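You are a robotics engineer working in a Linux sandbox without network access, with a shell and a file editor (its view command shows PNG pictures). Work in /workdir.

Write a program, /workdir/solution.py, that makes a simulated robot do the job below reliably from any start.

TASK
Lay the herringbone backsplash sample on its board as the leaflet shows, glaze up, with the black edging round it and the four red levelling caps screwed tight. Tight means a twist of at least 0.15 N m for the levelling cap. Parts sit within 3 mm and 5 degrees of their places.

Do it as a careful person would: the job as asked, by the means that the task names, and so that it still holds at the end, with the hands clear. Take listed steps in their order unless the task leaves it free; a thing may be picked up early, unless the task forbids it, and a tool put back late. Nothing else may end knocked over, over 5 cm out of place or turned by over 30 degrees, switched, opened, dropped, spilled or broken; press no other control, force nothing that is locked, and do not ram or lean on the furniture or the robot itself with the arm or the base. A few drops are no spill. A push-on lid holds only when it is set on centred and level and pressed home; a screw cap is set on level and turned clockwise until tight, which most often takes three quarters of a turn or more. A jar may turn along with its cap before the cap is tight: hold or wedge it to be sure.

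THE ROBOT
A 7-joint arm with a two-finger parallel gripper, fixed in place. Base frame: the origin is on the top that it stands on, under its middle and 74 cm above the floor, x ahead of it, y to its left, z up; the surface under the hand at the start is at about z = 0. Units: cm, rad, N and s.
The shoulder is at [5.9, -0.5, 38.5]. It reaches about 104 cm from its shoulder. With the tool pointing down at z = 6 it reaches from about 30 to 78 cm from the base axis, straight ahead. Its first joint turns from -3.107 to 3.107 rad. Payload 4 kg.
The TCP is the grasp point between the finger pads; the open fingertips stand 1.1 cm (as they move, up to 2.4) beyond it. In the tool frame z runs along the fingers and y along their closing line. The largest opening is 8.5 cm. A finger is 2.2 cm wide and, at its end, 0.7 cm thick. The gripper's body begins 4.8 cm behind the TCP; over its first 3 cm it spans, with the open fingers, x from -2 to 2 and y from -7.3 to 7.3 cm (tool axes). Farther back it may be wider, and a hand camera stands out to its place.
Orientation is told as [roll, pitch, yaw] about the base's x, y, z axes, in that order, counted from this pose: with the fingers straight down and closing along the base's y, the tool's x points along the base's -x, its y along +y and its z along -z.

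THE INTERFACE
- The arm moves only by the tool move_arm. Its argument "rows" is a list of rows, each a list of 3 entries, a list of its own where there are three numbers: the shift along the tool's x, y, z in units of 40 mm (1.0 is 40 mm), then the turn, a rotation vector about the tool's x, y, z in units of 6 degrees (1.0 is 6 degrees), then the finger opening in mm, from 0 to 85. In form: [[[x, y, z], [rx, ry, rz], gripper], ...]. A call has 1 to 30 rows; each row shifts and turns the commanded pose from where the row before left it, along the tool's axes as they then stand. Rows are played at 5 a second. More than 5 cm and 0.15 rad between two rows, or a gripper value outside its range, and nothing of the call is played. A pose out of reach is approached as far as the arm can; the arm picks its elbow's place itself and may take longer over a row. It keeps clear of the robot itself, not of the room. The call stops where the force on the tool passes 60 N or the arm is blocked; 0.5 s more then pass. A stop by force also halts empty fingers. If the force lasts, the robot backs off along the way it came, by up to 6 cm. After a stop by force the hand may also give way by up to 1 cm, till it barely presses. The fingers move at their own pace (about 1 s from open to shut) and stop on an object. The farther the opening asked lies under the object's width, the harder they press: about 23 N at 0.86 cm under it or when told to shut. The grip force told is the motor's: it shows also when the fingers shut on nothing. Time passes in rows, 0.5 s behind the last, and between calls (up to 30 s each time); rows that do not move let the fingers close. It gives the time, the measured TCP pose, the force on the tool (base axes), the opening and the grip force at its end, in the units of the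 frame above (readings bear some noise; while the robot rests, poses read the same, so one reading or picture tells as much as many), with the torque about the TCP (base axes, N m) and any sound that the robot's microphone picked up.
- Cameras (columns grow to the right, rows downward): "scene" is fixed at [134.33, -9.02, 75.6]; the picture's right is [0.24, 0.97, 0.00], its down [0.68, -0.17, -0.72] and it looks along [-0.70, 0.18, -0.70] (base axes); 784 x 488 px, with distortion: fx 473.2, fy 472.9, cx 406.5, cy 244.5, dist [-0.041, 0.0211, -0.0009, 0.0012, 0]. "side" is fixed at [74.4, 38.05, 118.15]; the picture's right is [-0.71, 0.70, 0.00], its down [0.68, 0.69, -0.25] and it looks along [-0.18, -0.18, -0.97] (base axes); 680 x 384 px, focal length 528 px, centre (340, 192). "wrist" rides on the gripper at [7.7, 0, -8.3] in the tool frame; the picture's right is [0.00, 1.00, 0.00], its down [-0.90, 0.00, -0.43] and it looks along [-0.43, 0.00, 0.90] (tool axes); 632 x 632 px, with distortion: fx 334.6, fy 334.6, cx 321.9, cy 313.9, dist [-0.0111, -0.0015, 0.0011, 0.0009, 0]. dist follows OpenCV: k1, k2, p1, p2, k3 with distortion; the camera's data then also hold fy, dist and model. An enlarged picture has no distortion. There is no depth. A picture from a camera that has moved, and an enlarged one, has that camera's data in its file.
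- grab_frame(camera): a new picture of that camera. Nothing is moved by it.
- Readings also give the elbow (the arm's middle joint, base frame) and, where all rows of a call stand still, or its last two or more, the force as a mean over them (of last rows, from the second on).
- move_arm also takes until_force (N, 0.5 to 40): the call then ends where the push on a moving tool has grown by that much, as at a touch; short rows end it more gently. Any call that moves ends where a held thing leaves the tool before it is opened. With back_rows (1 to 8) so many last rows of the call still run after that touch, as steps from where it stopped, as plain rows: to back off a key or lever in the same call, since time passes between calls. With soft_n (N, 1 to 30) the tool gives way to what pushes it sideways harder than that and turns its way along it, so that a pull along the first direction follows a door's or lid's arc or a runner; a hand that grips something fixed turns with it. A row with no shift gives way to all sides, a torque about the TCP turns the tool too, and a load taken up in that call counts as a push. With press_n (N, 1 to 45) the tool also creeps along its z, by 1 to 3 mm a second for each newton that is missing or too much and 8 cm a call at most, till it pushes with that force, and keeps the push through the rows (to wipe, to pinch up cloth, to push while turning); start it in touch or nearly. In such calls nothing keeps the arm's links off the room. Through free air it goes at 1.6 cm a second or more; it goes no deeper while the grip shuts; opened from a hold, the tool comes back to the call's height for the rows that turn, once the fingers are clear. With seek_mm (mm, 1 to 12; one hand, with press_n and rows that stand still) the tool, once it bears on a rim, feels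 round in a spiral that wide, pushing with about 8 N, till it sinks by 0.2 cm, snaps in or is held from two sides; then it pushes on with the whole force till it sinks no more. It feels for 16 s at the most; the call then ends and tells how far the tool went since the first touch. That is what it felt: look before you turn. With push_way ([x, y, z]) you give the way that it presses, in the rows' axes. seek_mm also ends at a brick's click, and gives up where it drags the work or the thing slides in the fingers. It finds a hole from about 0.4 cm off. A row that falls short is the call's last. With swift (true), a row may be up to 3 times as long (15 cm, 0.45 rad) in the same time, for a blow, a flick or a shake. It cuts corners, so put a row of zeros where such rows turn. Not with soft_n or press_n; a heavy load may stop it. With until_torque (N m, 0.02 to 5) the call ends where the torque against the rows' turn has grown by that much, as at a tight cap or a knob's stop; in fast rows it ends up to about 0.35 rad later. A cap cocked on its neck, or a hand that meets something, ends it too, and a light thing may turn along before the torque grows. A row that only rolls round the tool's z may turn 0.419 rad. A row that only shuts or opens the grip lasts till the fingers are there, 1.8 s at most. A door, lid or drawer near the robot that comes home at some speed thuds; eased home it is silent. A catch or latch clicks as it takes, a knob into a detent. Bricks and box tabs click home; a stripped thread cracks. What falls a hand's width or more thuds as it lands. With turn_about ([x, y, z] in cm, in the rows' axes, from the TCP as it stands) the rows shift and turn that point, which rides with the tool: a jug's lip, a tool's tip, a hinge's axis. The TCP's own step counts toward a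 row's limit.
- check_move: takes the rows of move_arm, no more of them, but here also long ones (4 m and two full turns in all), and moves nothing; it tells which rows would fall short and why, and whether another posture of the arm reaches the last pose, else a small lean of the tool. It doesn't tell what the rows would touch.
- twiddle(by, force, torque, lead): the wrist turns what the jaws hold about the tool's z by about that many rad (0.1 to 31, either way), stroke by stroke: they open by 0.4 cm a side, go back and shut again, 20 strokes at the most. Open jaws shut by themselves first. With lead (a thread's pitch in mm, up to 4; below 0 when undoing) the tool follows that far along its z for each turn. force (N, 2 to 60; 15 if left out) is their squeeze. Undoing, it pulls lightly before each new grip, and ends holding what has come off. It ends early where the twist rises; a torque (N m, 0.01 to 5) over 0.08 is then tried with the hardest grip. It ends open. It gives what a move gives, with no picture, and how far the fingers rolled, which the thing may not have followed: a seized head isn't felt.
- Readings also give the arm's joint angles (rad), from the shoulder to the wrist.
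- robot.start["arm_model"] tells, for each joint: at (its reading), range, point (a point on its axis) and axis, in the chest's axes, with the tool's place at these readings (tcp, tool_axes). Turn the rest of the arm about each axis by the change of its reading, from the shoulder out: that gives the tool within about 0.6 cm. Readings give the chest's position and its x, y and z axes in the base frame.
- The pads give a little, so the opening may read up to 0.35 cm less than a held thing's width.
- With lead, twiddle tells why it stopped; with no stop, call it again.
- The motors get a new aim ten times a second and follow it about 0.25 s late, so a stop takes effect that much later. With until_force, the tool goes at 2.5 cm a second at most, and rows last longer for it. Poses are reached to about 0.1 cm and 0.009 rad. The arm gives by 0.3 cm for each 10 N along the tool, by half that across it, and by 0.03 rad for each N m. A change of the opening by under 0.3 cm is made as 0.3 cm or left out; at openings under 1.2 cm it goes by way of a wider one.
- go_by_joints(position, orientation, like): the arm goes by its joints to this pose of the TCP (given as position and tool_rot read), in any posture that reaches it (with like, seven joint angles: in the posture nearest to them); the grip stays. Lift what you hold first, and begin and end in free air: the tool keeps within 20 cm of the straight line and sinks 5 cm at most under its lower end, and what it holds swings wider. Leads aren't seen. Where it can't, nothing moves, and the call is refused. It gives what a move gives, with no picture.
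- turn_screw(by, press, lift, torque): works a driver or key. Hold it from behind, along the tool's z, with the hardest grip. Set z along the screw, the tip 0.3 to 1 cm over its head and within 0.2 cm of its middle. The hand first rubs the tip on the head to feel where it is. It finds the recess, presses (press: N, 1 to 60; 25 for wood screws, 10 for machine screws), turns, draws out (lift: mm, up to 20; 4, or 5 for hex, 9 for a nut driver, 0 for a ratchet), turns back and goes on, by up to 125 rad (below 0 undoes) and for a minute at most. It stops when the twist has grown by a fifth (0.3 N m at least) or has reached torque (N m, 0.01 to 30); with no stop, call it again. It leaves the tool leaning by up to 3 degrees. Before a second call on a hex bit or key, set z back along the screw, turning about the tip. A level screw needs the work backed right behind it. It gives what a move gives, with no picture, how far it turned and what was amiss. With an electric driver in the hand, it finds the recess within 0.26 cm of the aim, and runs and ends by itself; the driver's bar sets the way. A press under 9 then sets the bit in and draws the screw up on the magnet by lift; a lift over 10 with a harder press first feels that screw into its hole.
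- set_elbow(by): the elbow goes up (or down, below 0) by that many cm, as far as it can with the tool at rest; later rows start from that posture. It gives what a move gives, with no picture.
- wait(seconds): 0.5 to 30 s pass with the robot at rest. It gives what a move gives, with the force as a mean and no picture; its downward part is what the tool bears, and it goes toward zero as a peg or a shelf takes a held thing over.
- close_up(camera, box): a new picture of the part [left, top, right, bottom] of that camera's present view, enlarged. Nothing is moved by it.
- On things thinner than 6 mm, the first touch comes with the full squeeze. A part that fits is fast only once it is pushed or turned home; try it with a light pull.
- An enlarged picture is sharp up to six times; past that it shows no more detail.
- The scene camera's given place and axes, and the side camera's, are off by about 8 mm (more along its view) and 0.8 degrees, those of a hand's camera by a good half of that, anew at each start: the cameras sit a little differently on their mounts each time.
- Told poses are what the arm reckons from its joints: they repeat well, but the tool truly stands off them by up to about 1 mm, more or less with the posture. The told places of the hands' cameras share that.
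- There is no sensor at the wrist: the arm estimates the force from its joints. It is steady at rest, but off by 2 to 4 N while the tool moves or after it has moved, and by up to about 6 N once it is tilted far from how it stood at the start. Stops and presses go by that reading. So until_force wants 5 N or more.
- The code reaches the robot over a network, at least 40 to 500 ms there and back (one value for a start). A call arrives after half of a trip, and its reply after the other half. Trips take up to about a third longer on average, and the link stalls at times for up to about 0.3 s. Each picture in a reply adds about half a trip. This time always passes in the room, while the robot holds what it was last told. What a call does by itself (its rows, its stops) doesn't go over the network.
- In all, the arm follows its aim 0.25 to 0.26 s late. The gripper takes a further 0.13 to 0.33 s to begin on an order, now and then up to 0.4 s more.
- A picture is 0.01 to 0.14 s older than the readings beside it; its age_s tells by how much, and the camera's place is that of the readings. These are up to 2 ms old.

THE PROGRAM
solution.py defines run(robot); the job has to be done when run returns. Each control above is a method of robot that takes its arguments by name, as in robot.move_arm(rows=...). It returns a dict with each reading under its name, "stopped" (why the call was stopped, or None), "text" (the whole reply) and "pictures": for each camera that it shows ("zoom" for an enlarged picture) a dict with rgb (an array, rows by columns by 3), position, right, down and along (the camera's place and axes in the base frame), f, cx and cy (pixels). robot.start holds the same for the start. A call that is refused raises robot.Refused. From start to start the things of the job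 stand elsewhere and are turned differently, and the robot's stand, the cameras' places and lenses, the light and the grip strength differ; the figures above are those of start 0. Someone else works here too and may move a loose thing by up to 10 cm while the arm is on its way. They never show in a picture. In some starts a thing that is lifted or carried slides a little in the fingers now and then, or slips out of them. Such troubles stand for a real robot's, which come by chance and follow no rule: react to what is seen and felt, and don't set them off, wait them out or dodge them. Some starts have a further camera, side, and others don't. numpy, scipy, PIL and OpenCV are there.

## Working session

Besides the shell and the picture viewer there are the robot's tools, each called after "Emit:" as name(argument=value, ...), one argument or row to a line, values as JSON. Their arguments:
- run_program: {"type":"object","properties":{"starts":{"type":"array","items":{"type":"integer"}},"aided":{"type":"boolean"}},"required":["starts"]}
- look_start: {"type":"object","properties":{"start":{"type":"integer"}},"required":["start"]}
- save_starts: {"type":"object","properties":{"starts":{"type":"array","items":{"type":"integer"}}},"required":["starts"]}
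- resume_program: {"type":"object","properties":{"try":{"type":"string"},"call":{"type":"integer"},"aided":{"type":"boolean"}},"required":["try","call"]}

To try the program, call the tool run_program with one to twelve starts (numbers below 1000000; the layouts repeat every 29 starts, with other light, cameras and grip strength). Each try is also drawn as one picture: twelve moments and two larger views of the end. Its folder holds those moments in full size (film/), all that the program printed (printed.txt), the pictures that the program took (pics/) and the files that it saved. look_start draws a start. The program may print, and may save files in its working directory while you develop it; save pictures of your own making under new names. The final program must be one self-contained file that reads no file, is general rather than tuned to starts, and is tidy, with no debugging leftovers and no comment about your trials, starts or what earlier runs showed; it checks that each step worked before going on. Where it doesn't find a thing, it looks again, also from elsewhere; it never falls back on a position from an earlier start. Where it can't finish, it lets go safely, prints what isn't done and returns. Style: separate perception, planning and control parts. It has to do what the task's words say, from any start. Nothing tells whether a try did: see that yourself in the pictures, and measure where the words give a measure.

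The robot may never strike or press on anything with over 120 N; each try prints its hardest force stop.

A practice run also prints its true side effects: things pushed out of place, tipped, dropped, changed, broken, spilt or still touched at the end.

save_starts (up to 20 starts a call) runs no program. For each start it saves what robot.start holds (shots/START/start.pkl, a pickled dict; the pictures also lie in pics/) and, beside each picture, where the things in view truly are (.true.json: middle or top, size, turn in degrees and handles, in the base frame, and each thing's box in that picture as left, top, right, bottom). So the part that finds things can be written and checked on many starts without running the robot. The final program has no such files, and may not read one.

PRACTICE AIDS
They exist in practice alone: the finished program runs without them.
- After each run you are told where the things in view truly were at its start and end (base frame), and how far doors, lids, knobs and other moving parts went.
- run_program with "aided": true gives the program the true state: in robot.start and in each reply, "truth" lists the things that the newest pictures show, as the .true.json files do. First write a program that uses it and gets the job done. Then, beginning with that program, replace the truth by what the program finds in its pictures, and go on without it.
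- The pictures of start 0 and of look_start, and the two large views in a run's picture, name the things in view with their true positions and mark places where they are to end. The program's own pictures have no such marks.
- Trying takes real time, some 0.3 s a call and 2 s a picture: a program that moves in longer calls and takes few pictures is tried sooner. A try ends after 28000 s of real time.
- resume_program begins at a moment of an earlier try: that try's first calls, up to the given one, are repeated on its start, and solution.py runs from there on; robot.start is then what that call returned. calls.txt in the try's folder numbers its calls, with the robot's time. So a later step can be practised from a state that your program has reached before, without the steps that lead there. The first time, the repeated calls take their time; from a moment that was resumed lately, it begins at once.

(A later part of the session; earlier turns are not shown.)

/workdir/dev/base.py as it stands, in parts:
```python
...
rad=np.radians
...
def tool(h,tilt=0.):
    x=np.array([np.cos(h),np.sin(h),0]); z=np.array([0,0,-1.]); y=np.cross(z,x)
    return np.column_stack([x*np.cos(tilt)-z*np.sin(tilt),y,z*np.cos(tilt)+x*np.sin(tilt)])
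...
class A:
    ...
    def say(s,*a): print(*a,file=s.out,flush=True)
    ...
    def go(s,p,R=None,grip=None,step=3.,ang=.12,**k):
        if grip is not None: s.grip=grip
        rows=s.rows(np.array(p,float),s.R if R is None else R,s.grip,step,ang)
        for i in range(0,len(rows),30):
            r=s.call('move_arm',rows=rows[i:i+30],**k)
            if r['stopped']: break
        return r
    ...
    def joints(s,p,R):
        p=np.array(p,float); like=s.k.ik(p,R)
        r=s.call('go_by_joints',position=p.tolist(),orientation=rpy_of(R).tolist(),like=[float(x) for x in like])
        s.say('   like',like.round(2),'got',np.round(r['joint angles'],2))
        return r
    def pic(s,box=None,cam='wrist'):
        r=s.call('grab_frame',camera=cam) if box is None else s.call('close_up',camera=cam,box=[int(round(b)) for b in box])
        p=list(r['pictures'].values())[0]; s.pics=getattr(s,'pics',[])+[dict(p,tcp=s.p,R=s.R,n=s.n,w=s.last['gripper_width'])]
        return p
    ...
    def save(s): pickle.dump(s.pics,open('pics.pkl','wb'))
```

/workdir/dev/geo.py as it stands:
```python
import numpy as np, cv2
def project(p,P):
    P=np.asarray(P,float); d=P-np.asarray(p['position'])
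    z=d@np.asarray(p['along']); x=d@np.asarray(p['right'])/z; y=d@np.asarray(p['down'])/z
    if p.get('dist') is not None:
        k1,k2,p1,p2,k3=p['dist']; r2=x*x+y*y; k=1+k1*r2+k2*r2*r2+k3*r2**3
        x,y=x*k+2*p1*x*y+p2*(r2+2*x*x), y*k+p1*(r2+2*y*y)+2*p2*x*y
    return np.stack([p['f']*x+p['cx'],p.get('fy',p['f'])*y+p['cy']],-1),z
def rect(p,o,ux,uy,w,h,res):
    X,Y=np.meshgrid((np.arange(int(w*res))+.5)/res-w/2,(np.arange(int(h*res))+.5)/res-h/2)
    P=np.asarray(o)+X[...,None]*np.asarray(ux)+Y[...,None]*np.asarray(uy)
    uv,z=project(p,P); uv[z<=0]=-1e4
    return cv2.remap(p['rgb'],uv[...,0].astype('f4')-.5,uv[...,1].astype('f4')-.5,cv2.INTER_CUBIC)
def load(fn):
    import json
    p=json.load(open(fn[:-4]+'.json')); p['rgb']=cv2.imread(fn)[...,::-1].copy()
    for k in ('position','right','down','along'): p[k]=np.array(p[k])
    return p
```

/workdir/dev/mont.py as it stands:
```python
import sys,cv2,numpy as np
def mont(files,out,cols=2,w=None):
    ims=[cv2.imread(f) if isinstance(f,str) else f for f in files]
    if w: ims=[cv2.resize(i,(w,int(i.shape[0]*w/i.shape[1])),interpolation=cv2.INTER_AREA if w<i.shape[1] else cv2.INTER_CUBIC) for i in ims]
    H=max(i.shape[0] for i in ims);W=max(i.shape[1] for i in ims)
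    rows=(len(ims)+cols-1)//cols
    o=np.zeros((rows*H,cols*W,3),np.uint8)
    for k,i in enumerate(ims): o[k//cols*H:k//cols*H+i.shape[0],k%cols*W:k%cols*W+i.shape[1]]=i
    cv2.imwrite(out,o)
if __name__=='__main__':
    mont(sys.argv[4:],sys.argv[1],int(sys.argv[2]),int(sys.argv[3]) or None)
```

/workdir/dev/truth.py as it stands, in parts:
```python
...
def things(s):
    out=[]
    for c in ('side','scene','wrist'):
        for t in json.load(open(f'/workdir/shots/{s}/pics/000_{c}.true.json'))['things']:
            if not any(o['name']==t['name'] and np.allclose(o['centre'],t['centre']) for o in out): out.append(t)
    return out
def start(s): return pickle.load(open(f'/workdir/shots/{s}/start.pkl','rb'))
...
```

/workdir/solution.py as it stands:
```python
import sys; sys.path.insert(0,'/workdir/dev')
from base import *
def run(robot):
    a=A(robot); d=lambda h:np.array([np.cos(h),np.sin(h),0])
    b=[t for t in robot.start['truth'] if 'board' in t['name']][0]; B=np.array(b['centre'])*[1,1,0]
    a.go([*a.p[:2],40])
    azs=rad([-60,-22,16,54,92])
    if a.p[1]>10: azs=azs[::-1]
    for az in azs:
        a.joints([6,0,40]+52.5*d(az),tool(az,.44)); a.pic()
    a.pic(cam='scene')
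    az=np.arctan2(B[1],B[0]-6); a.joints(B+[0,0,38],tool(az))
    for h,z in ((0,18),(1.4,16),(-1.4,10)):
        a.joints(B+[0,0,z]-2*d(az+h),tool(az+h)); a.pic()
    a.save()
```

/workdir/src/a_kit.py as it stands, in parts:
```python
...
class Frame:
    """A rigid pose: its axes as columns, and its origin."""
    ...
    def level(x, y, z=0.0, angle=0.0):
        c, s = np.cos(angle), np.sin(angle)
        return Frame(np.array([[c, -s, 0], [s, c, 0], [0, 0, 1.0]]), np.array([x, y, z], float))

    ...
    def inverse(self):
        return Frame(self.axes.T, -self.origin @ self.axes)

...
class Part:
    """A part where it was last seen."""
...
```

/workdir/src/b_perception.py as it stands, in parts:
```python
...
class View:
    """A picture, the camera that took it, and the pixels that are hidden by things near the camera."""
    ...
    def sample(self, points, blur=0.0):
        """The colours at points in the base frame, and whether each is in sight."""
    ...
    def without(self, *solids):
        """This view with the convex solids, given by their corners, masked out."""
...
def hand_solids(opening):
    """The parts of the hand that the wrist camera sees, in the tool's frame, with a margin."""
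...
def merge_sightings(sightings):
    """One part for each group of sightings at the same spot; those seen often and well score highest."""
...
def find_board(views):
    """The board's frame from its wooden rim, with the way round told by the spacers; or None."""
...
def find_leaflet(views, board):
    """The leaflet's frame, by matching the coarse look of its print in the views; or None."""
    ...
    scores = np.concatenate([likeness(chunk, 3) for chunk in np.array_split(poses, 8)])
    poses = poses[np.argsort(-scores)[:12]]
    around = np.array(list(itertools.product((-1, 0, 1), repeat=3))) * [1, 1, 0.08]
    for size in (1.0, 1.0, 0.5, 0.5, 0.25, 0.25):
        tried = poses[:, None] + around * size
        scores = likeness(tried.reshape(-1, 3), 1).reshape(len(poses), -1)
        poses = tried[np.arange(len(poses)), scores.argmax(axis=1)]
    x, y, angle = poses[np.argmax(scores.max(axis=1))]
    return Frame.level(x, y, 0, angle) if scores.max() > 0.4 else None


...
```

View /workdir/start0/pics/000_scene.png

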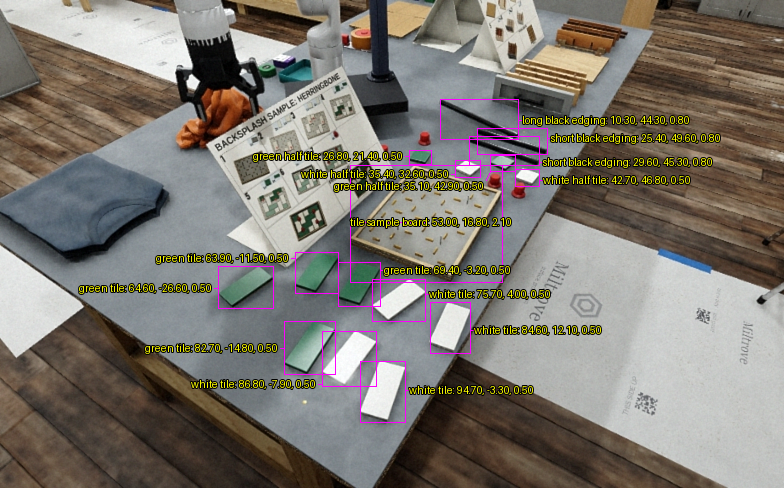

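```bash
cd /workdir; cat > dev/build.py <<'EOF'
"""python3 dev/build.py [final] -> solution.py"""
import sys,glob
src='\n\n'.join(open(f).read().rstrip('\n')+'\n' for f in sorted(glob.glob('/workdir/src/*.py')))
if 'final' not in sys.argv:
    import os
    src+='\n\n'+open('/workdir/dev/shim.py').read()
open('/workdir/solution.py','w').write(src)
print(len(src.splitlines()),'lines')
EOF
cat > dev/lib.py <<'EOF'
import glob,sys,time
sys.path.insert(0,'/workdir/dev')
for _f in sorted(glob.glob('/workdir/src/*.py')): exec(compile(open(_f).read(),_f,'exec'))
import geo,truth
NAMES={'white tile':WHITE,'green tile':GREEN,'white half tile':WHITE_HALF,'green half tile':GREEN_HALF,'long black edging':LONG_EDGING,'short black edging':SHORT_EDGING}
def true_parts(s):
    out=[]
    for t in truth.things(s%29):
        if t['name'] in NAMES: out.append(Part(NAMES[t['name']],Frame.level(*t['centre'][:2],0,np.radians(t['yaw']))))
    return out
def true_board(s):
    t=[t for t in truth.things(s%29) if 'board' in t['name']][0]
    return Frame.level(*t['centre'][:2],0,np.radians(t['yaw']))*Frame.level(*-RIM_MIDDLE)
def hand_view(p,opening=8.5):
    v=View(p)
    mount=Frame(np.column_stack([[0,1,0],[-.9029,0,-.4298],[-.4298,0,.9029]]),np.array([7.7,0,-8.35]))
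    v.tool=v.told*mount.inverse()
    return v.without(*[v.tool(s) for s in hand_solids(opening)])
def fs(f): return '(%.2f %.2f %.2f | %.1f)'%(*f.origin,np.degrees(f.angle))
EOF
cat > dev/t1.py <<'EOF'
from lib import *
for s in (37,84,131):
    views=[hand_view(geo.load(f)) for f in sorted(glob.glob(f'/workdir/runs/010_start{s}/pics/0*_wrist.png'))[1:]]
    t=time.time(); b=find_board(views); print(s,'board',b and fs(b),fs(true_board(s)),'%.1fs'%(time.time()-t))
    t=time.time(); l=find_leaflet(views,b); print('leaf',l and fs(l),'%.1fs'%(time.time()-t))
    sight=[]
    for n,f in FINDERS.items():
        t=time.time()
        for v in views: sight+=f(v)
        print(n,'%.1fs'%(time.time()-t))
    T=true_parts(s)
    for p in merge_sightings(sight):
        q=min(T,key=lambda q:np.linalg.norm(q.frame.origin-p.frame.origin))
        print('  ',p.kind.name,fs(p.frame),'%.2f'%p.score,'' if p.kind is CAP else (q.kind is p.kind,np.linalg.norm(q.frame.origin-p.frame.origin).round(2)))
EOF
cd dev; python3 t1.py; python3 mont.py m1.png 4 480 ../runs/010_start37/pics/0{04,06,08,11}_wrist.png ../runs/010_start84/pics/0{04,06,08,11}_wrist.png ../runs/010_start131/pics/0{04,06,08,11}_wrist.png
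```

```text
37 board (46.56 -12.55 -0.00 | 44.6) (46.47 -12.27 0.00 | 45.0) 0.2s
leaf None 1.5s
tile 1.9s
edging 1.2s
cap 0.2s
   short edging (73.47 23.24 -0.00 | 129.9) 1.37 (False, np.float64(2.43))
   short edging (76.69 14.14 -0.00 | 134.6) 1.55 (True, np.float64(0.16))
   short edging (76.61 9.57 -0.00 | 136.4) 0.90 (True, np.float64(0.48))
   white tile (32.11 -35.64 -0.00 | 24.0) 1.00 (True, np.float64(0.66))
   white tile (39.69 -40.66 -0.00 | 54.7) 1.00 (True, np.float64(0.69))
   white tile (26.97 -47.07 -0.00 | 147.1) 1.00 (True, np.float64(0.5))
   white half tile (64.32 0.02 -0.00 | 137.9) 2.00 (True, np.float64(0.8))
   white half tile (90.61 18.39 -0.00 | 134.9) 1.00 (True, np.float64(0.5))
   levelling cap (75.18 -1.91 -0.00 | 0.0) 2.00 
   levelling cap (69.65 6.84 -0.00 | 0.0) 1.93 
   levelling cap (62.28 12.84 -0.00 | 0.0) 2.69 
   levelling cap (57.52 16.61 -0.00 | 0.0) 2.77 
   green half tile (56.71 7.81 -0.00 | 119.9) 0.92 (True, np.float64(0.36))
   green tile (28.18 -27.57 -0.00 | 46.9) 0.83 (True, np.float64(0.48))
   green half tile (32.78 18.75 0.00 | 41.2) 0.83 (True, np.float64(26.0))
   green half tile (8.90 82.59 0.00 | 34.1) 1.53 (True, np.float64(88.39))
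   green half tile (21.50 -21.22 -0.00 | 25.1) 0.75 (False, np.float64(2.79))
   green half tile (71.37 -10.82 -0.00 | 7.2) 0.75 (True, np.float64(0.19))
   green half tile (34.85 20.51 0.00 | 53.9) 0.75 (True, np.float64(24.96))
   green half tile (32.23 4.53 -0.00 | 64.1) 1.42 (True, np.float64(24.53))
   white half tile (16.60 88.13 0.00 | 140.8) 1.42 (False, np.float64(88.63))
84 board (51.03 2.92 0.00 | 88.8) (51.05 2.78 0.00 | 89.0) 0.2s
leaf None 1.4s
tile 1.9s
edging 1.2s
cap 0.2s
   short edging (59.65 52.62 0.00 | -0.4) 1.75 (True, np.float64(0.27))
   short edging (58.92 42.76 0.00 | 9.9) 1.85 (True, np.float64(0.23))
   white tile (55.82 -21.40 0.00 | 93.1) 3.00 (True, np.float64(0.46))
   white tile (55.54 -35.22 0.00 | 90.6) 2.00 (True, np.float64(0.3))
   white tile (63.95 -20.62 0.00 | 93.6) 3.00 (True, np.float64(0.52))
   white tile (64.86 -37.38 0.00 | 106.3) 2.00 (True, np.float64(0.34))
   green tile (28.36 -41.80 -0.00 | 99.8) 1.00 (True, np.float64(0.2))
   green tile (26.48 -24.14 -0.00 | 117.9) 1.83 (True, np.float64(0.23))
   green tile (47.79 -20.39 -0.00 | 88.2) 1.00 (True, np.float64(0.11))
   white half tile (50.12 25.14 0.00 | -1.3) 1.00 (True, np.float64(0.24))
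   white half tile (58.75 25.26 0.00 | 20.7) 2.00 (True, np.float64(0.17))
   green half tile (31.81 35.52 -0.00 | 119.1) 1.00 (True, np.float64(0.09))
   levelling cap (65.93 33.26 -0.00 | 0.0) 2.00 
   levelling cap (53.87 35.92 -0.00 | 0.0) 2.00 
   levelling cap (41.21 38.99 -0.00 | 0.0) 2.00 
   levelling cap (48.41 61.37 -0.00 | 0.0) 1.00 
   green half tile (29.81 -2.12 -0.00 | 67.0) 2.17 (False, np.float64(22.29))
   green half tile (27.40 16.98 0.00 | 175.0) 2.42 (True, np.float64(14.89))
   green half tile (30.69 14.33 0.00 | 103.3) 2.25 (True, np.float64(14.55))
   short edging (81.98 -52.44 0.00 | 153.5) 0.65 (False, np.float64(22.85))
   green half tile (28.49 -7.09 -0.00 | 80.1) 2.08 (False, np.float64(17.2))
   green half tile (30.57 17.08 -0.00 | 93.6) 0.75 (True, np.float64(12.49))
   green half tile (39.13 26.19 -0.00 | 169.9) 0.75 (True, np.float64(0.03))
   green tile (39.86 -26.54 -0.00 | 97.7) 0.67 (True, np.float64(0.34))
   green half tile (26.73 -4.27 -0.00 | 74.0) 0.67 (False, np.float64(19.93))
   green half tile (27.49 13.67 0.00 | 90.5) 0.67 (True, np.float64(17.08))
131 board (54.45 19.69 0.00 | 135.0) (54.47 19.07 0.00 | 135.0) 0.2s
leaf None 1.4s
tile 1.9s
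edging 1.1s
cap 0.1s
   short edging (26.35 44.70 0.00 | 40.2) 0.95 (True, np.float64(0.75))
   white tile (87.41 9.69 0.00 | 143.2) 2.00 (True, np.float64(0.94))
   white tile (98.28 -4.37 0.00 | 133.2) 2.00 (True, np.float64(0.86))
   white tile (94.48 -13.20 0.00 | 116.3) 2.00 (True, np.float64(0.77))
   white tile (78.41 0.55 0.00 | 138.9) 2.00 (True, np.float64(0.76))
   green tile (71.39 -28.11 -0.00 | 119.0) 1.67 (True, np.float64(0.63))
   green tile (69.60 -1.59 -0.00 | 133.1) 1.67 (True, np.float64(0.33))
   long edging (43.96 32.65 -0.00 | 44.9) 0.75 (False, np.float64(5.45))
   white half tile (45.32 51.97 0.00 | 69.2) 2.00 (True, np.float64(0.88))
   white half tile (42.51 38.36 0.00 | 49.9) 1.00 (True, np.float64(0.53))
   green half tile (36.60 34.28 -0.00 | 36.3) 1.00 (True, np.float64(0.57))
   levelling cap (58.50 37.53 -0.00 | 0.0) 2.00 
   levelling cap (54.20 42.20 -0.00 | 0.0) 2.00 
   levelling cap (16.60 30.42 -0.00 | 0.0) 1.00 
   levelling cap (29.06 37.84 0.00 | -0.0) 1.00 
   green tile (81.43 -17.95 -0.00 | 62.4) 1.50 (True, np.float64(0.29))
   green half tile (29.07 6.91 0.00 | 142.1) 2.25 (True, np.float64(20.29))
   short edging (13.99 56.97 -0.00 | 37.5) 0.68 (True, np.float64(0.76))
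   green half tile (25.78 -4.30 0.00 | 38.9) 1.58 (True, np.float64(31.73))
   green tile (67.12 -7.88 -0.00 | 133.3) 0.78 (True, np.float64(0.97))
   short edging (21.82 50.04 -0.00 | 56.9) 0.59 (False, np.float64(4.57))
   green half tile (25.87 -1.05 0.00 | 104.6) 0.75 (True, np.float64(28.5))
   green half tile (28.82 27.31 -0.00 | 30.8) 0.75 (True, np.float64(0.79))[ WARN:0@0.065] global loadsave.cpp:275 findDecoder imread_('../runs/010_start84/pics/008_wrist.png'): can't open/read file: check file path/integrity
[ WARN:0@0.095] global loadsave.cpp:275 findDecoder imread_('../runs/010_start131/pics/008_wrist.png'): can't open/read file: check file path/integrity
Traceback (most recent call last):
  File "/workdir/dev/mont.py", line 11, in <module>
    mont(sys.argv[4:],sys.argv[1],int(sys.argv[2]),int(sys.argv[3]) or None)
    ~~~~^^^^^^^^^^^^^^^^^^^^^^^^^^^^^^^^^^^^^^^^^^^^^^^^^^^^^^^^^^^^^^^^^^^^
  File "/workdir/dev/mont.py", line 4, in mont
    if w: ims=[cv2.resize(i,(w,int(i.shape[0]*w/i.shape[1])),interpolation=cv2.INTER_AREA if w<i.shape[1] else cv2.INTER_CUBIC) for i in ims]
                                   ^^^^^^^
AttributeError: 'NoneType' object has no attribute 'shape'
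```

View /workdir/dev/m1.png

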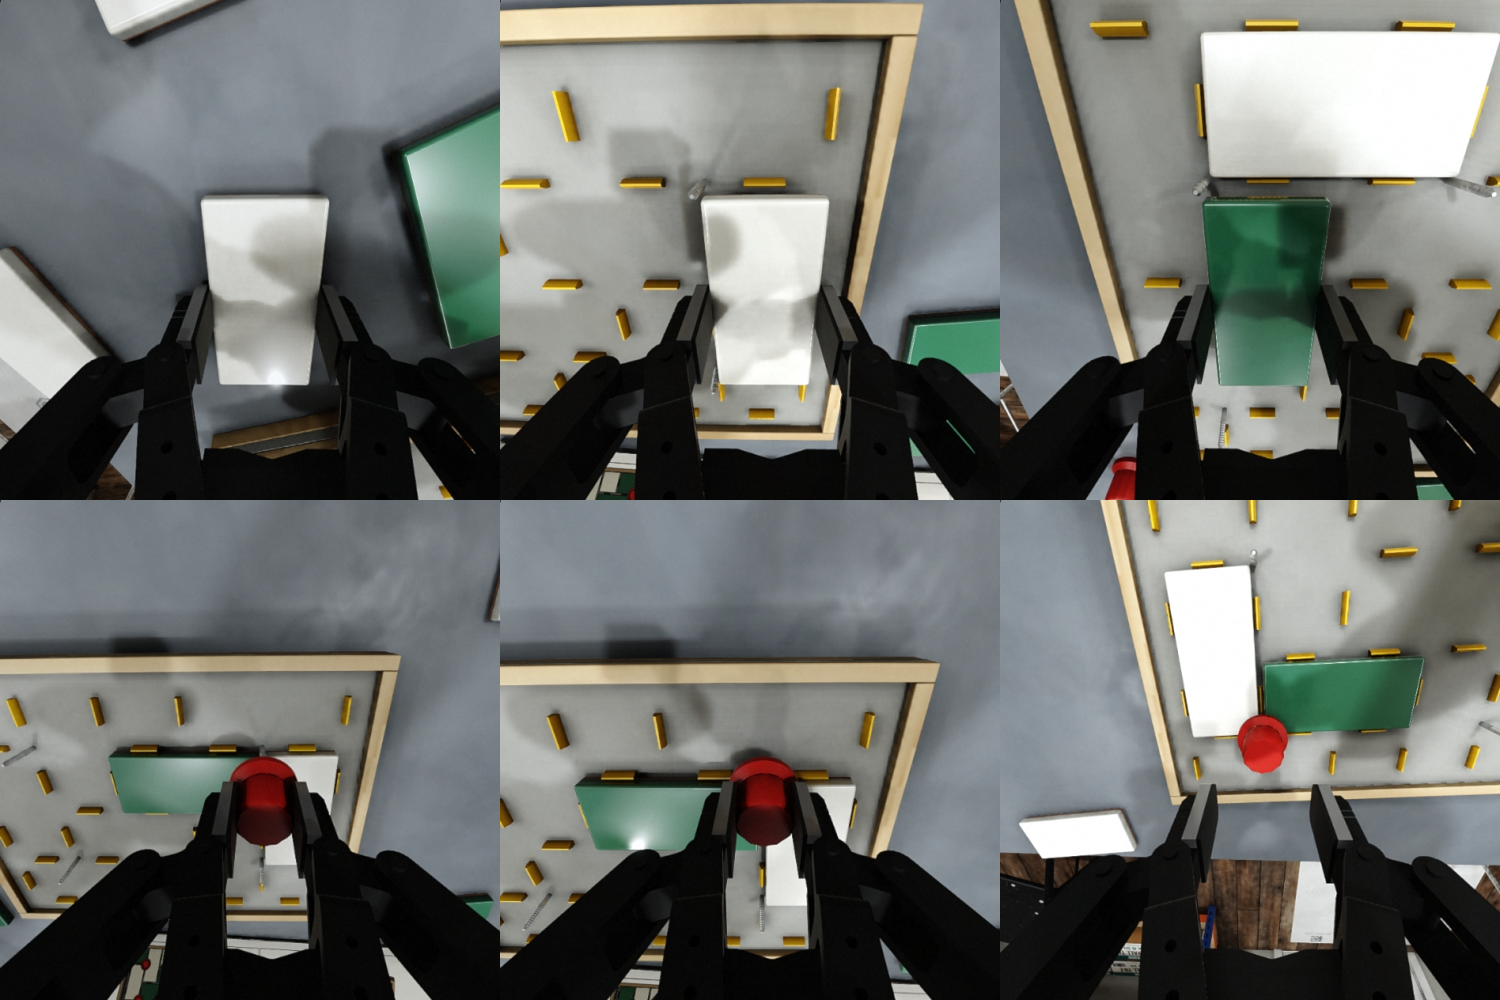

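```bash
cd /workdir/dev; python3 mont.py m1.png 4 470 $(for s in 37 84 131; do ls ../runs/010_start$s/pics/0*_wrist.png | tail -n +2; done)
```

```text
(no output)
```

View /workdir/dev/m1.png

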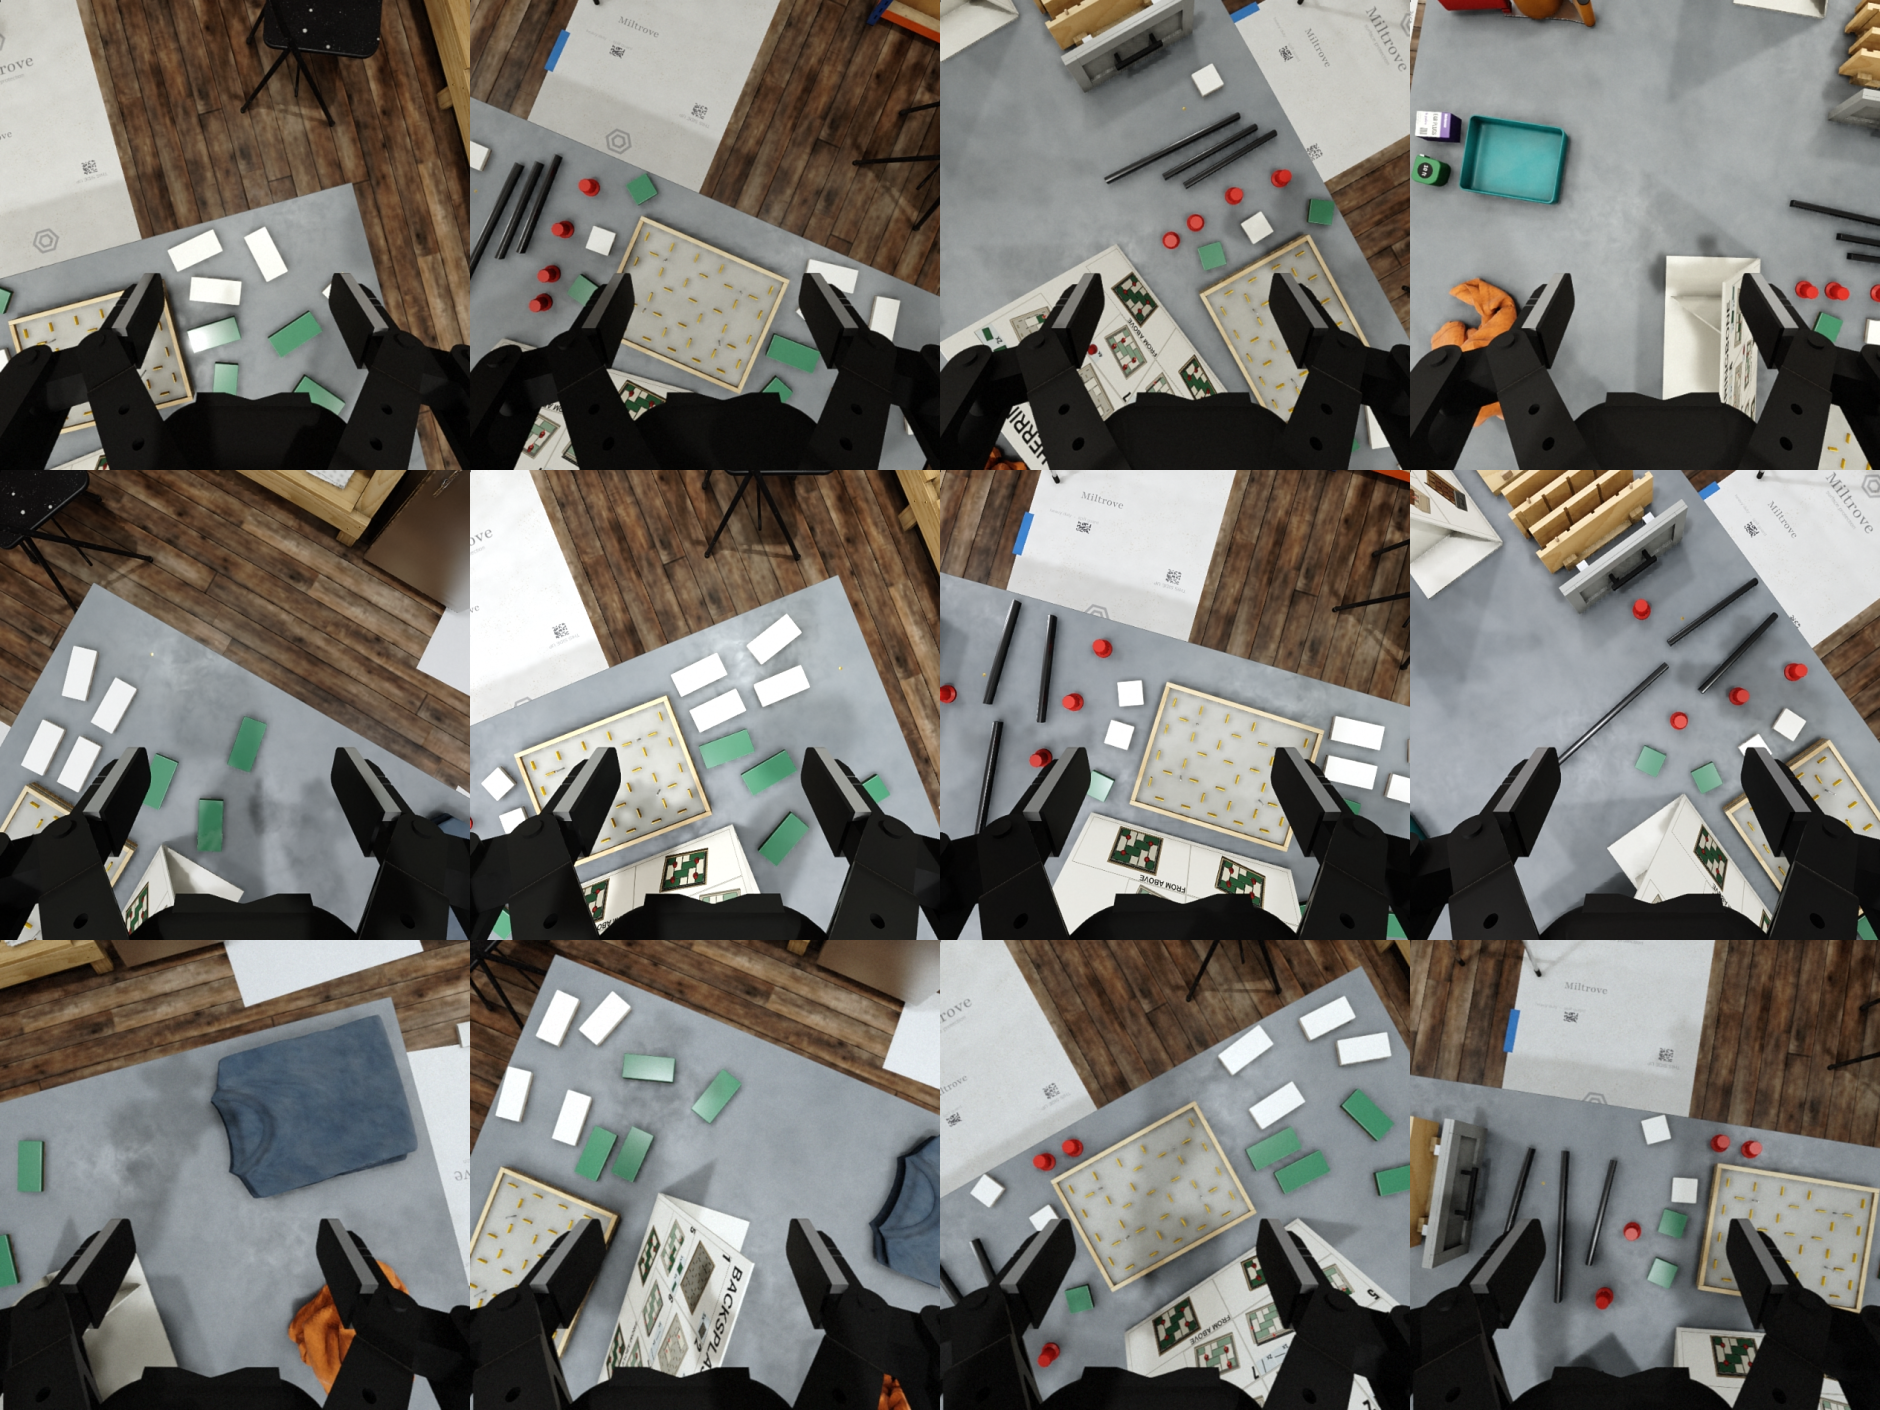

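```bash
cd /workdir/dev; cat > t2.py <<'EOF'
from lib import *
import pickle
res={}
for s in range(29):
    st=truth.start(s); b=true_board(s)
    out=[]
    for cams in (('scene',),('side',),('scene','side')):
        l=find_leaflet([View(st['pictures'][c]) for c in cams],b); out.append(l)
    res[s]=out
    print(s,[l and fs(l) for l in out], out[2] and fs(b.inverse()*out[2]))
pickle.dump({s:[l and (*l.origin[:2],l.angle) for l in o] for s,o in res.items()},open('leafs.pkl','wb'))
EOF
python3 t2.py
```

```text
0 ['(44.87 -1.98 0.00 | 43.1)', '(46.12 -2.48 0.00 | 42.4)', '(45.62 -2.23 0.00 | 43.1)'] (-6.92 20.15 0.00 | -95.9)
1 [None, None, '(45.17 8.62 0.00 | 45.2)'] (-0.37 17.57 0.00 | -93.8)
2 ['(31.94 -28.65 0.00 | 2.4)', '(30.19 -28.40 0.00 | 2.1)', '(30.94 -28.15 0.00 | 2.7)'] (-5.62 20.70 0.00 | -93.3)
3 ['(49.47 -3.68 0.00 | 33.5)', '(47.97 -6.68 0.00 | 33.5)', '(48.22 -6.68 0.00 | 33.0)'] (-13.79 22.63 0.00 | -102.0)
4 [None, '(40.47 3.57 0.00 | 45.1)', '(40.97 3.57 0.00 | 44.7)'] (-1.41 20.51 0.00 | -90.3)
5 ['(36.37 8.42 0.00 | 38.2)', '(36.87 7.17 0.00 | 38.2)', '(36.62 7.92 0.00 | 38.9)'] (-5.30 20.51 0.00 | -96.1)
6 [None, None, '(35.15 12.09 0.00 | 41.6)'] (1.18 18.01 0.00 | -99.4)
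7 [None, None, None] None
8 ['(40.72 11.48 0.00 | -40.5)', '(40.47 11.73 0.00 | -38.5)', '(40.72 11.73 0.00 | -38.9)'] (12.90 21.04 0.00 | -83.9)
9 [None, '(41.59 0.55 0.00 | 49.7)', '(41.59 0.55 0.00 | 49.7)'] (-3.88 20.03 0.00 | -83.3)
10 [None, None, '(50.12 0.32 0.00 | 43.9)'] (-9.19 19.45 0.00 | -91.1)
11 ['(43.11 -4.42 0.00 | 45.1)', '(39.86 0.33 0.00 | 45.6)', '(40.11 0.08 0.00 | 44.9)'] (-1.92 21.78 0.00 | -91.1)
12 ['(35.20 5.02 0.00 | -2.7)', None, '(34.95 4.77 0.00 | -2.7)'] (-0.97 16.02 0.00 | -93.7)
13 ['(28.70 5.53 0.00 | -5.2)', '(31.20 9.78 0.00 | -7.0)', '(31.20 9.53 0.00 | -6.8)'] (4.61 20.12 0.00 | -92.8)
14 ['(38.26 4.19 0.00 | 44.7)', '(40.51 2.19 0.00 | 44.0)', '(40.01 2.94 0.00 | 44.0)'] (-2.82 20.03 0.00 | -88.0)
15 ['(38.97 3.32 0.00 | 49.1)', '(41.47 2.32 0.00 | 49.3)', '(40.72 2.57 0.00 | 49.6)'] (-1.94 21.39 0.00 | -85.4)
16 ['(39.07 6.54 0.00 | 47.1)', '(38.32 6.29 0.00 | 45.7)', '(38.57 6.29 0.00 | 46.1)'] (-1.47 -17.00 0.00 | 92.1)
17 [None, None, None] None
18 [None, None, None] None
19 ['(30.46 12.53 0.00 | 47.1)', '(32.46 12.53 0.00 | 46.0)', '(31.96 12.53 0.00 | 46.5)'] (1.21 18.90 0.00 | -89.5)
20 ['(48.60 -5.26 0.00 | 40.8)', '(46.60 -3.51 0.00 | 40.4)', '(47.85 -4.51 0.00 | 40.9)'] (22.37 7.86 0.00 | 177.9)
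21 ['(35.48 11.41 0.00 | 45.8)', None, '(35.23 11.41 0.00 | 46.3)'] (-0.34 19.44 0.00 | -87.7)
22 ['(43.56 12.09 0.00 | 47.1)', None, '(43.56 11.84 0.00 | 47.3)'] (3.18 16.98 0.00 | -84.7)
23 [None, '(33.56 13.35 0.00 | 41.6)', '(33.81 13.10 0.00 | 41.1)'] (-4.40 22.21 0.00 | -80.9)
24 ['(37.81 15.72 0.00 | 46.1)', '(35.31 13.97 0.00 | 44.8)', '(35.56 14.47 0.00 | 45.2)'] (-18.90 -0.86 0.00 | 1.2)
25 ['(38.97 11.47 0.00 | 52.0)', '(40.72 10.72 0.00 | 52.9)', '(40.22 10.97 0.00 | 53.1)'] (7.24 19.87 0.00 | -85.9)
26 ['(30.80 6.03 0.00 | 0.0)', '(33.55 5.03 0.00 | -0.7)', '(33.05 4.78 0.00 | -0.4)'] (1.69 18.03 0.00 | -89.4)
27 ['(31.55 -2.67 0.00 | -0.4)', '(31.80 -3.42 0.00 | -0.1)', '(31.80 -3.17 0.00 | -0.2)'] (-8.87 18.07 0.00 | -92.2)
28 ['(44.11 13.29 0.00 | 48.3)', None, '(44.11 13.04 0.00 | 47.8)'] (0.93 15.98 0.00 | -84.2)
```

```bash
cd /workdir/dev; sed -i 's/if scores.max() > 0.4 else None/if scores.max() > 0.2 else None/' ../src/b_perception.py; cat > t2.py <<'EOF'
from lib import *
import pickle, mont
res={}; ims=[]
across, up = np.meshgrid(np.arange(-23, 23, .125), np.arange(31, -2, -.125))
sheet = np.stack([-up * np.sin(SHEET_LEAN), across, 0.2 + up * np.cos(SHEET_LEAN)], axis=-1)
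for s in range(29):
    st=truth.start(s); b=true_board(s)
    out=[]
    for cams in (('scene',),('side',),('scene','side')):
        l=find_leaflet([View(st['pictures'][c]) for c in cams],b); out.append(l)
    res[s]=out
    if out[0] is None or out[1] is None or np.linalg.norm(out[0].origin-out[1].origin)>4: print(s,[l and fs(l) for l in out])
    im=View(st['pictures']['scene']).sample((out[0] or out[2])(sheet))[0].astype(np.uint8)[...,::-1].copy()
    cv2.putText(im,str(s),(2,20),0,.7,(0,0,255),2); ims.append(im)
mont.mont(ims,'m1.png',5)
pickle.dump({s:[l and (*l.origin[:2],l.angle) for l in o] for s,o in res.items()},open('leafs.pkl','wb'))
EOF
python3 t2.py
```

```text
7 [None, '(43.47 -0.43 0.00 | 49.2)', '(43.47 -0.18 0.00 | 48.1)']
9 [None, '(41.59 0.55 0.00 | 49.7)', '(41.59 0.55 0.00 | 49.7)']
10 ['(63.87 -13.68 0.00 | 48.3)', '(49.87 1.32 0.00 | 45.0)', '(50.12 0.32 0.00 | 43.9)']
11 ['(43.11 -4.42 0.00 | 45.1)', '(39.86 0.33 0.00 | 45.6)', '(40.11 0.08 0.00 | 44.9)']
12 ['(35.20 5.02 0.00 | -2.7)', None, '(34.95 4.77 0.00 | -2.7)']
13 ['(28.70 5.53 0.00 | -5.2)', '(31.20 9.78 0.00 | -7.0)', '(31.20 9.53 0.00 | -6.8)']
17 ['(42.57 3.07 0.00 | 50.7)', '(43.82 -2.18 0.00 | 51.2)', '(43.82 -1.93 0.00 | 51.4)']
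18 [None, '(40.40 7.19 0.00 | 46.0)', '(40.40 7.19 0.00 | 45.2)']
21 ['(35.48 11.41 0.00 | 45.8)', None, '(35.23 11.41 0.00 | 46.3)']
22 ['(43.56 12.09 0.00 | 47.1)', '(17.31 28.84 0.00 | -17.4)', '(43.56 11.84 0.00 | 47.3)']
23 [None, '(33.56 13.35 0.00 | 41.6)', '(33.81 13.10 0.00 | 41.1)']
```

View /workdir/dev/m1.png

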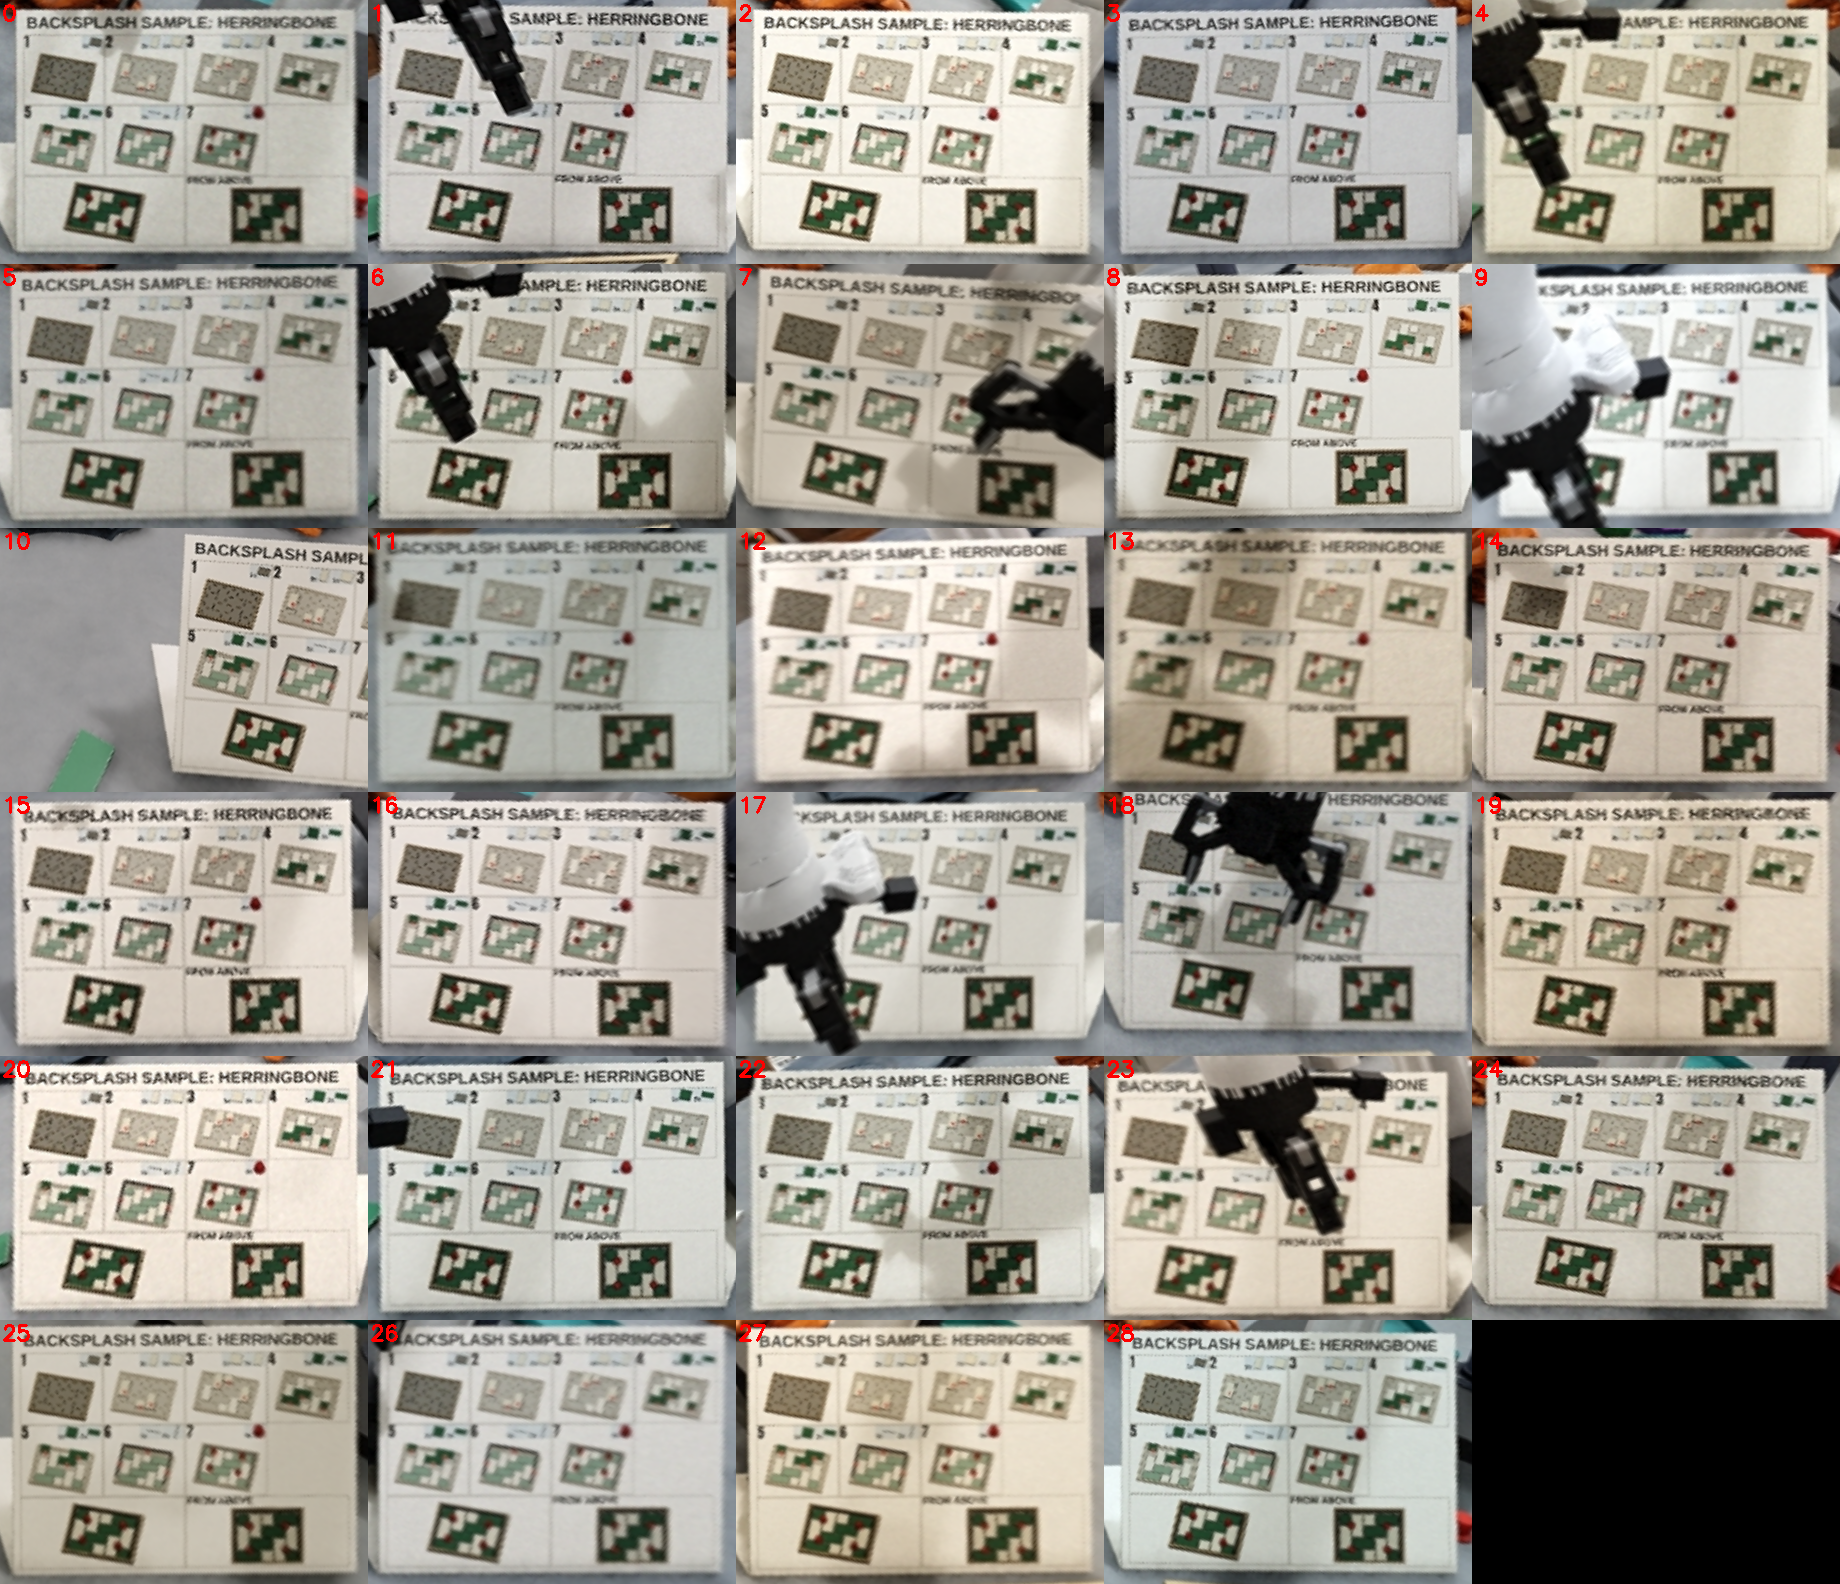

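```bash
cd /workdir; cat > solution.py <<'EOF'
import sys; sys.path.insert(0,'/workdir/dev')
from base import *
def run(robot):
    a=A(robot); d=lambda h:np.array([np.cos(h),np.sin(h),0])
    a.go([*a.p[:2],42])
    def tryit(az,r,z,t,pic=False):
        try:
            a.joints([6,0,z]+r*d(rad(az)),tool(rad(az),t)); a.say('OK',az,r,z,t)
            if pic: a.pic()
        except robot.Refused as e: a.say('REFUSED',az,r,z,t,str(e)[:300])
    for az,r,t in ((-65,38,.2),(-35,50,.5),(-5,38,.2),(20,50,.5),(45,38,.2),(60,50,.5),(75,38,.2)): tryit(az,r,42,t,True)
    a.pic(cam='scene')
    for az in (80,86,92,100):
        for r,z,t in ((38,42,.2),(52,40,.44),(45,25,0),(60,25,0)): tryit(az,r,z,t)
    a.pic(cam='scene')
    tryit(70,45,30,0)
    rows=a.rows(np.array([6,0,20])+45*d(rad(100)),tool(rad(100)),85)
    a.say(robot.check_move(rows=rows)['text'])
    a.go(np.array([6,0,20])+45*d(rad(100)),tool(rad(100))); a.say(a.last['joint angles'],a.last['text'])
    a.pic(cam='scene')
    a.save()
EOF
```

```text
(no output)
```

Emit:
run_program(
  starts=[0],
)

```text
start 0: the program ran to its end; ended at 63 s after 37 calls; force stops 0; side effects: none; picture: runs/011_start0/film.png
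truly, at the start (base frame, cm): tile sample board middle [53.0, 16.8, 2.1], turned 139.0 degrees; white half tile middle [42.7, 46.8, 0.5], turned -48.0 degrees; white tile middle [84.6, 12.1, 0.5], turned -37.0 degrees; white tile middle [94.7, -3.3, 0.5], turned -30.0 degrees; white tile middle [75.7, 4.0, 0.5], turned 119.0 degrees; white tile middle [86.8, -7.9, 0.5], turned 136.0 degrees; white half tile middle [35.4, 32.6, 0.5], turned -53.0 degrees; green tile middle [69.4, -3.2, 0.5], turned 145.0 degrees; green half tile middle [35.1, 42.9, 0.5], turned -54.0 degrees; green tile middle [82.7, -14.8, 0.5], turned 143.0 degrees; green tile middle [63.9, -11.5, 0.5], turned 145.0 degrees; green half tile middle [26.8, 21.4, 0.5], turned 145.0 degrees; green tile middle [64.6, -26.6, 0.5], turned 125.0 degrees; short black edging middle [29.6, 45.3, 0.8], turned 132.0 degrees; short black edging middle [25.4, 49.6, 0.8], turned 135.0 degrees; long black edging middle [10.3, 44.3, 0.8], turned -58.0 degrees
truly, at the end (base frame, cm): tile sample board middle [53.0, 16.8, 2.1], turned 139.0 degrees; white half tile middle [42.7, 46.8, 0.5], turned -48.0 degrees; white tile middle [84.6, 12.1, 0.5], turned -37.0 degrees; white tile middle [94.7, -3.3, 0.5], turned -30.0 degrees; white tile middle [75.7, 4.0, 0.5], turned 119.0 degrees; white tile middle [86.8, -7.9, 0.5], turned 136.0 degrees; white half tile middle [35.4, 32.6, 0.5], turned -53.0 degrees; green tile middle [69.4, -3.2, 0.5], turned 145.0 degrees; green half tile middle [35.1, 42.9, 0.5], turned -54.0 degrees; green tile middle [82.7, -14.8, 0.5], turned 143.0 degrees; green tile middle [63.9, -11.5, 0.5], turned 145.0 degrees; green half tile middle [26.8, 21.4, 0.5], turned 145.0 degrees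; green tile middle [64.6, -26.6, 0.5], turned 125.0 degrees; short black edging middle [29.6, 45.3, 0.8], turned 132.0 degrees; short black edging middle [25.4, 49.6, 0.8], turned 135.0 degrees; long black edging middle [10.3, 44.3, 0.8], turned -58.0 degrees
```

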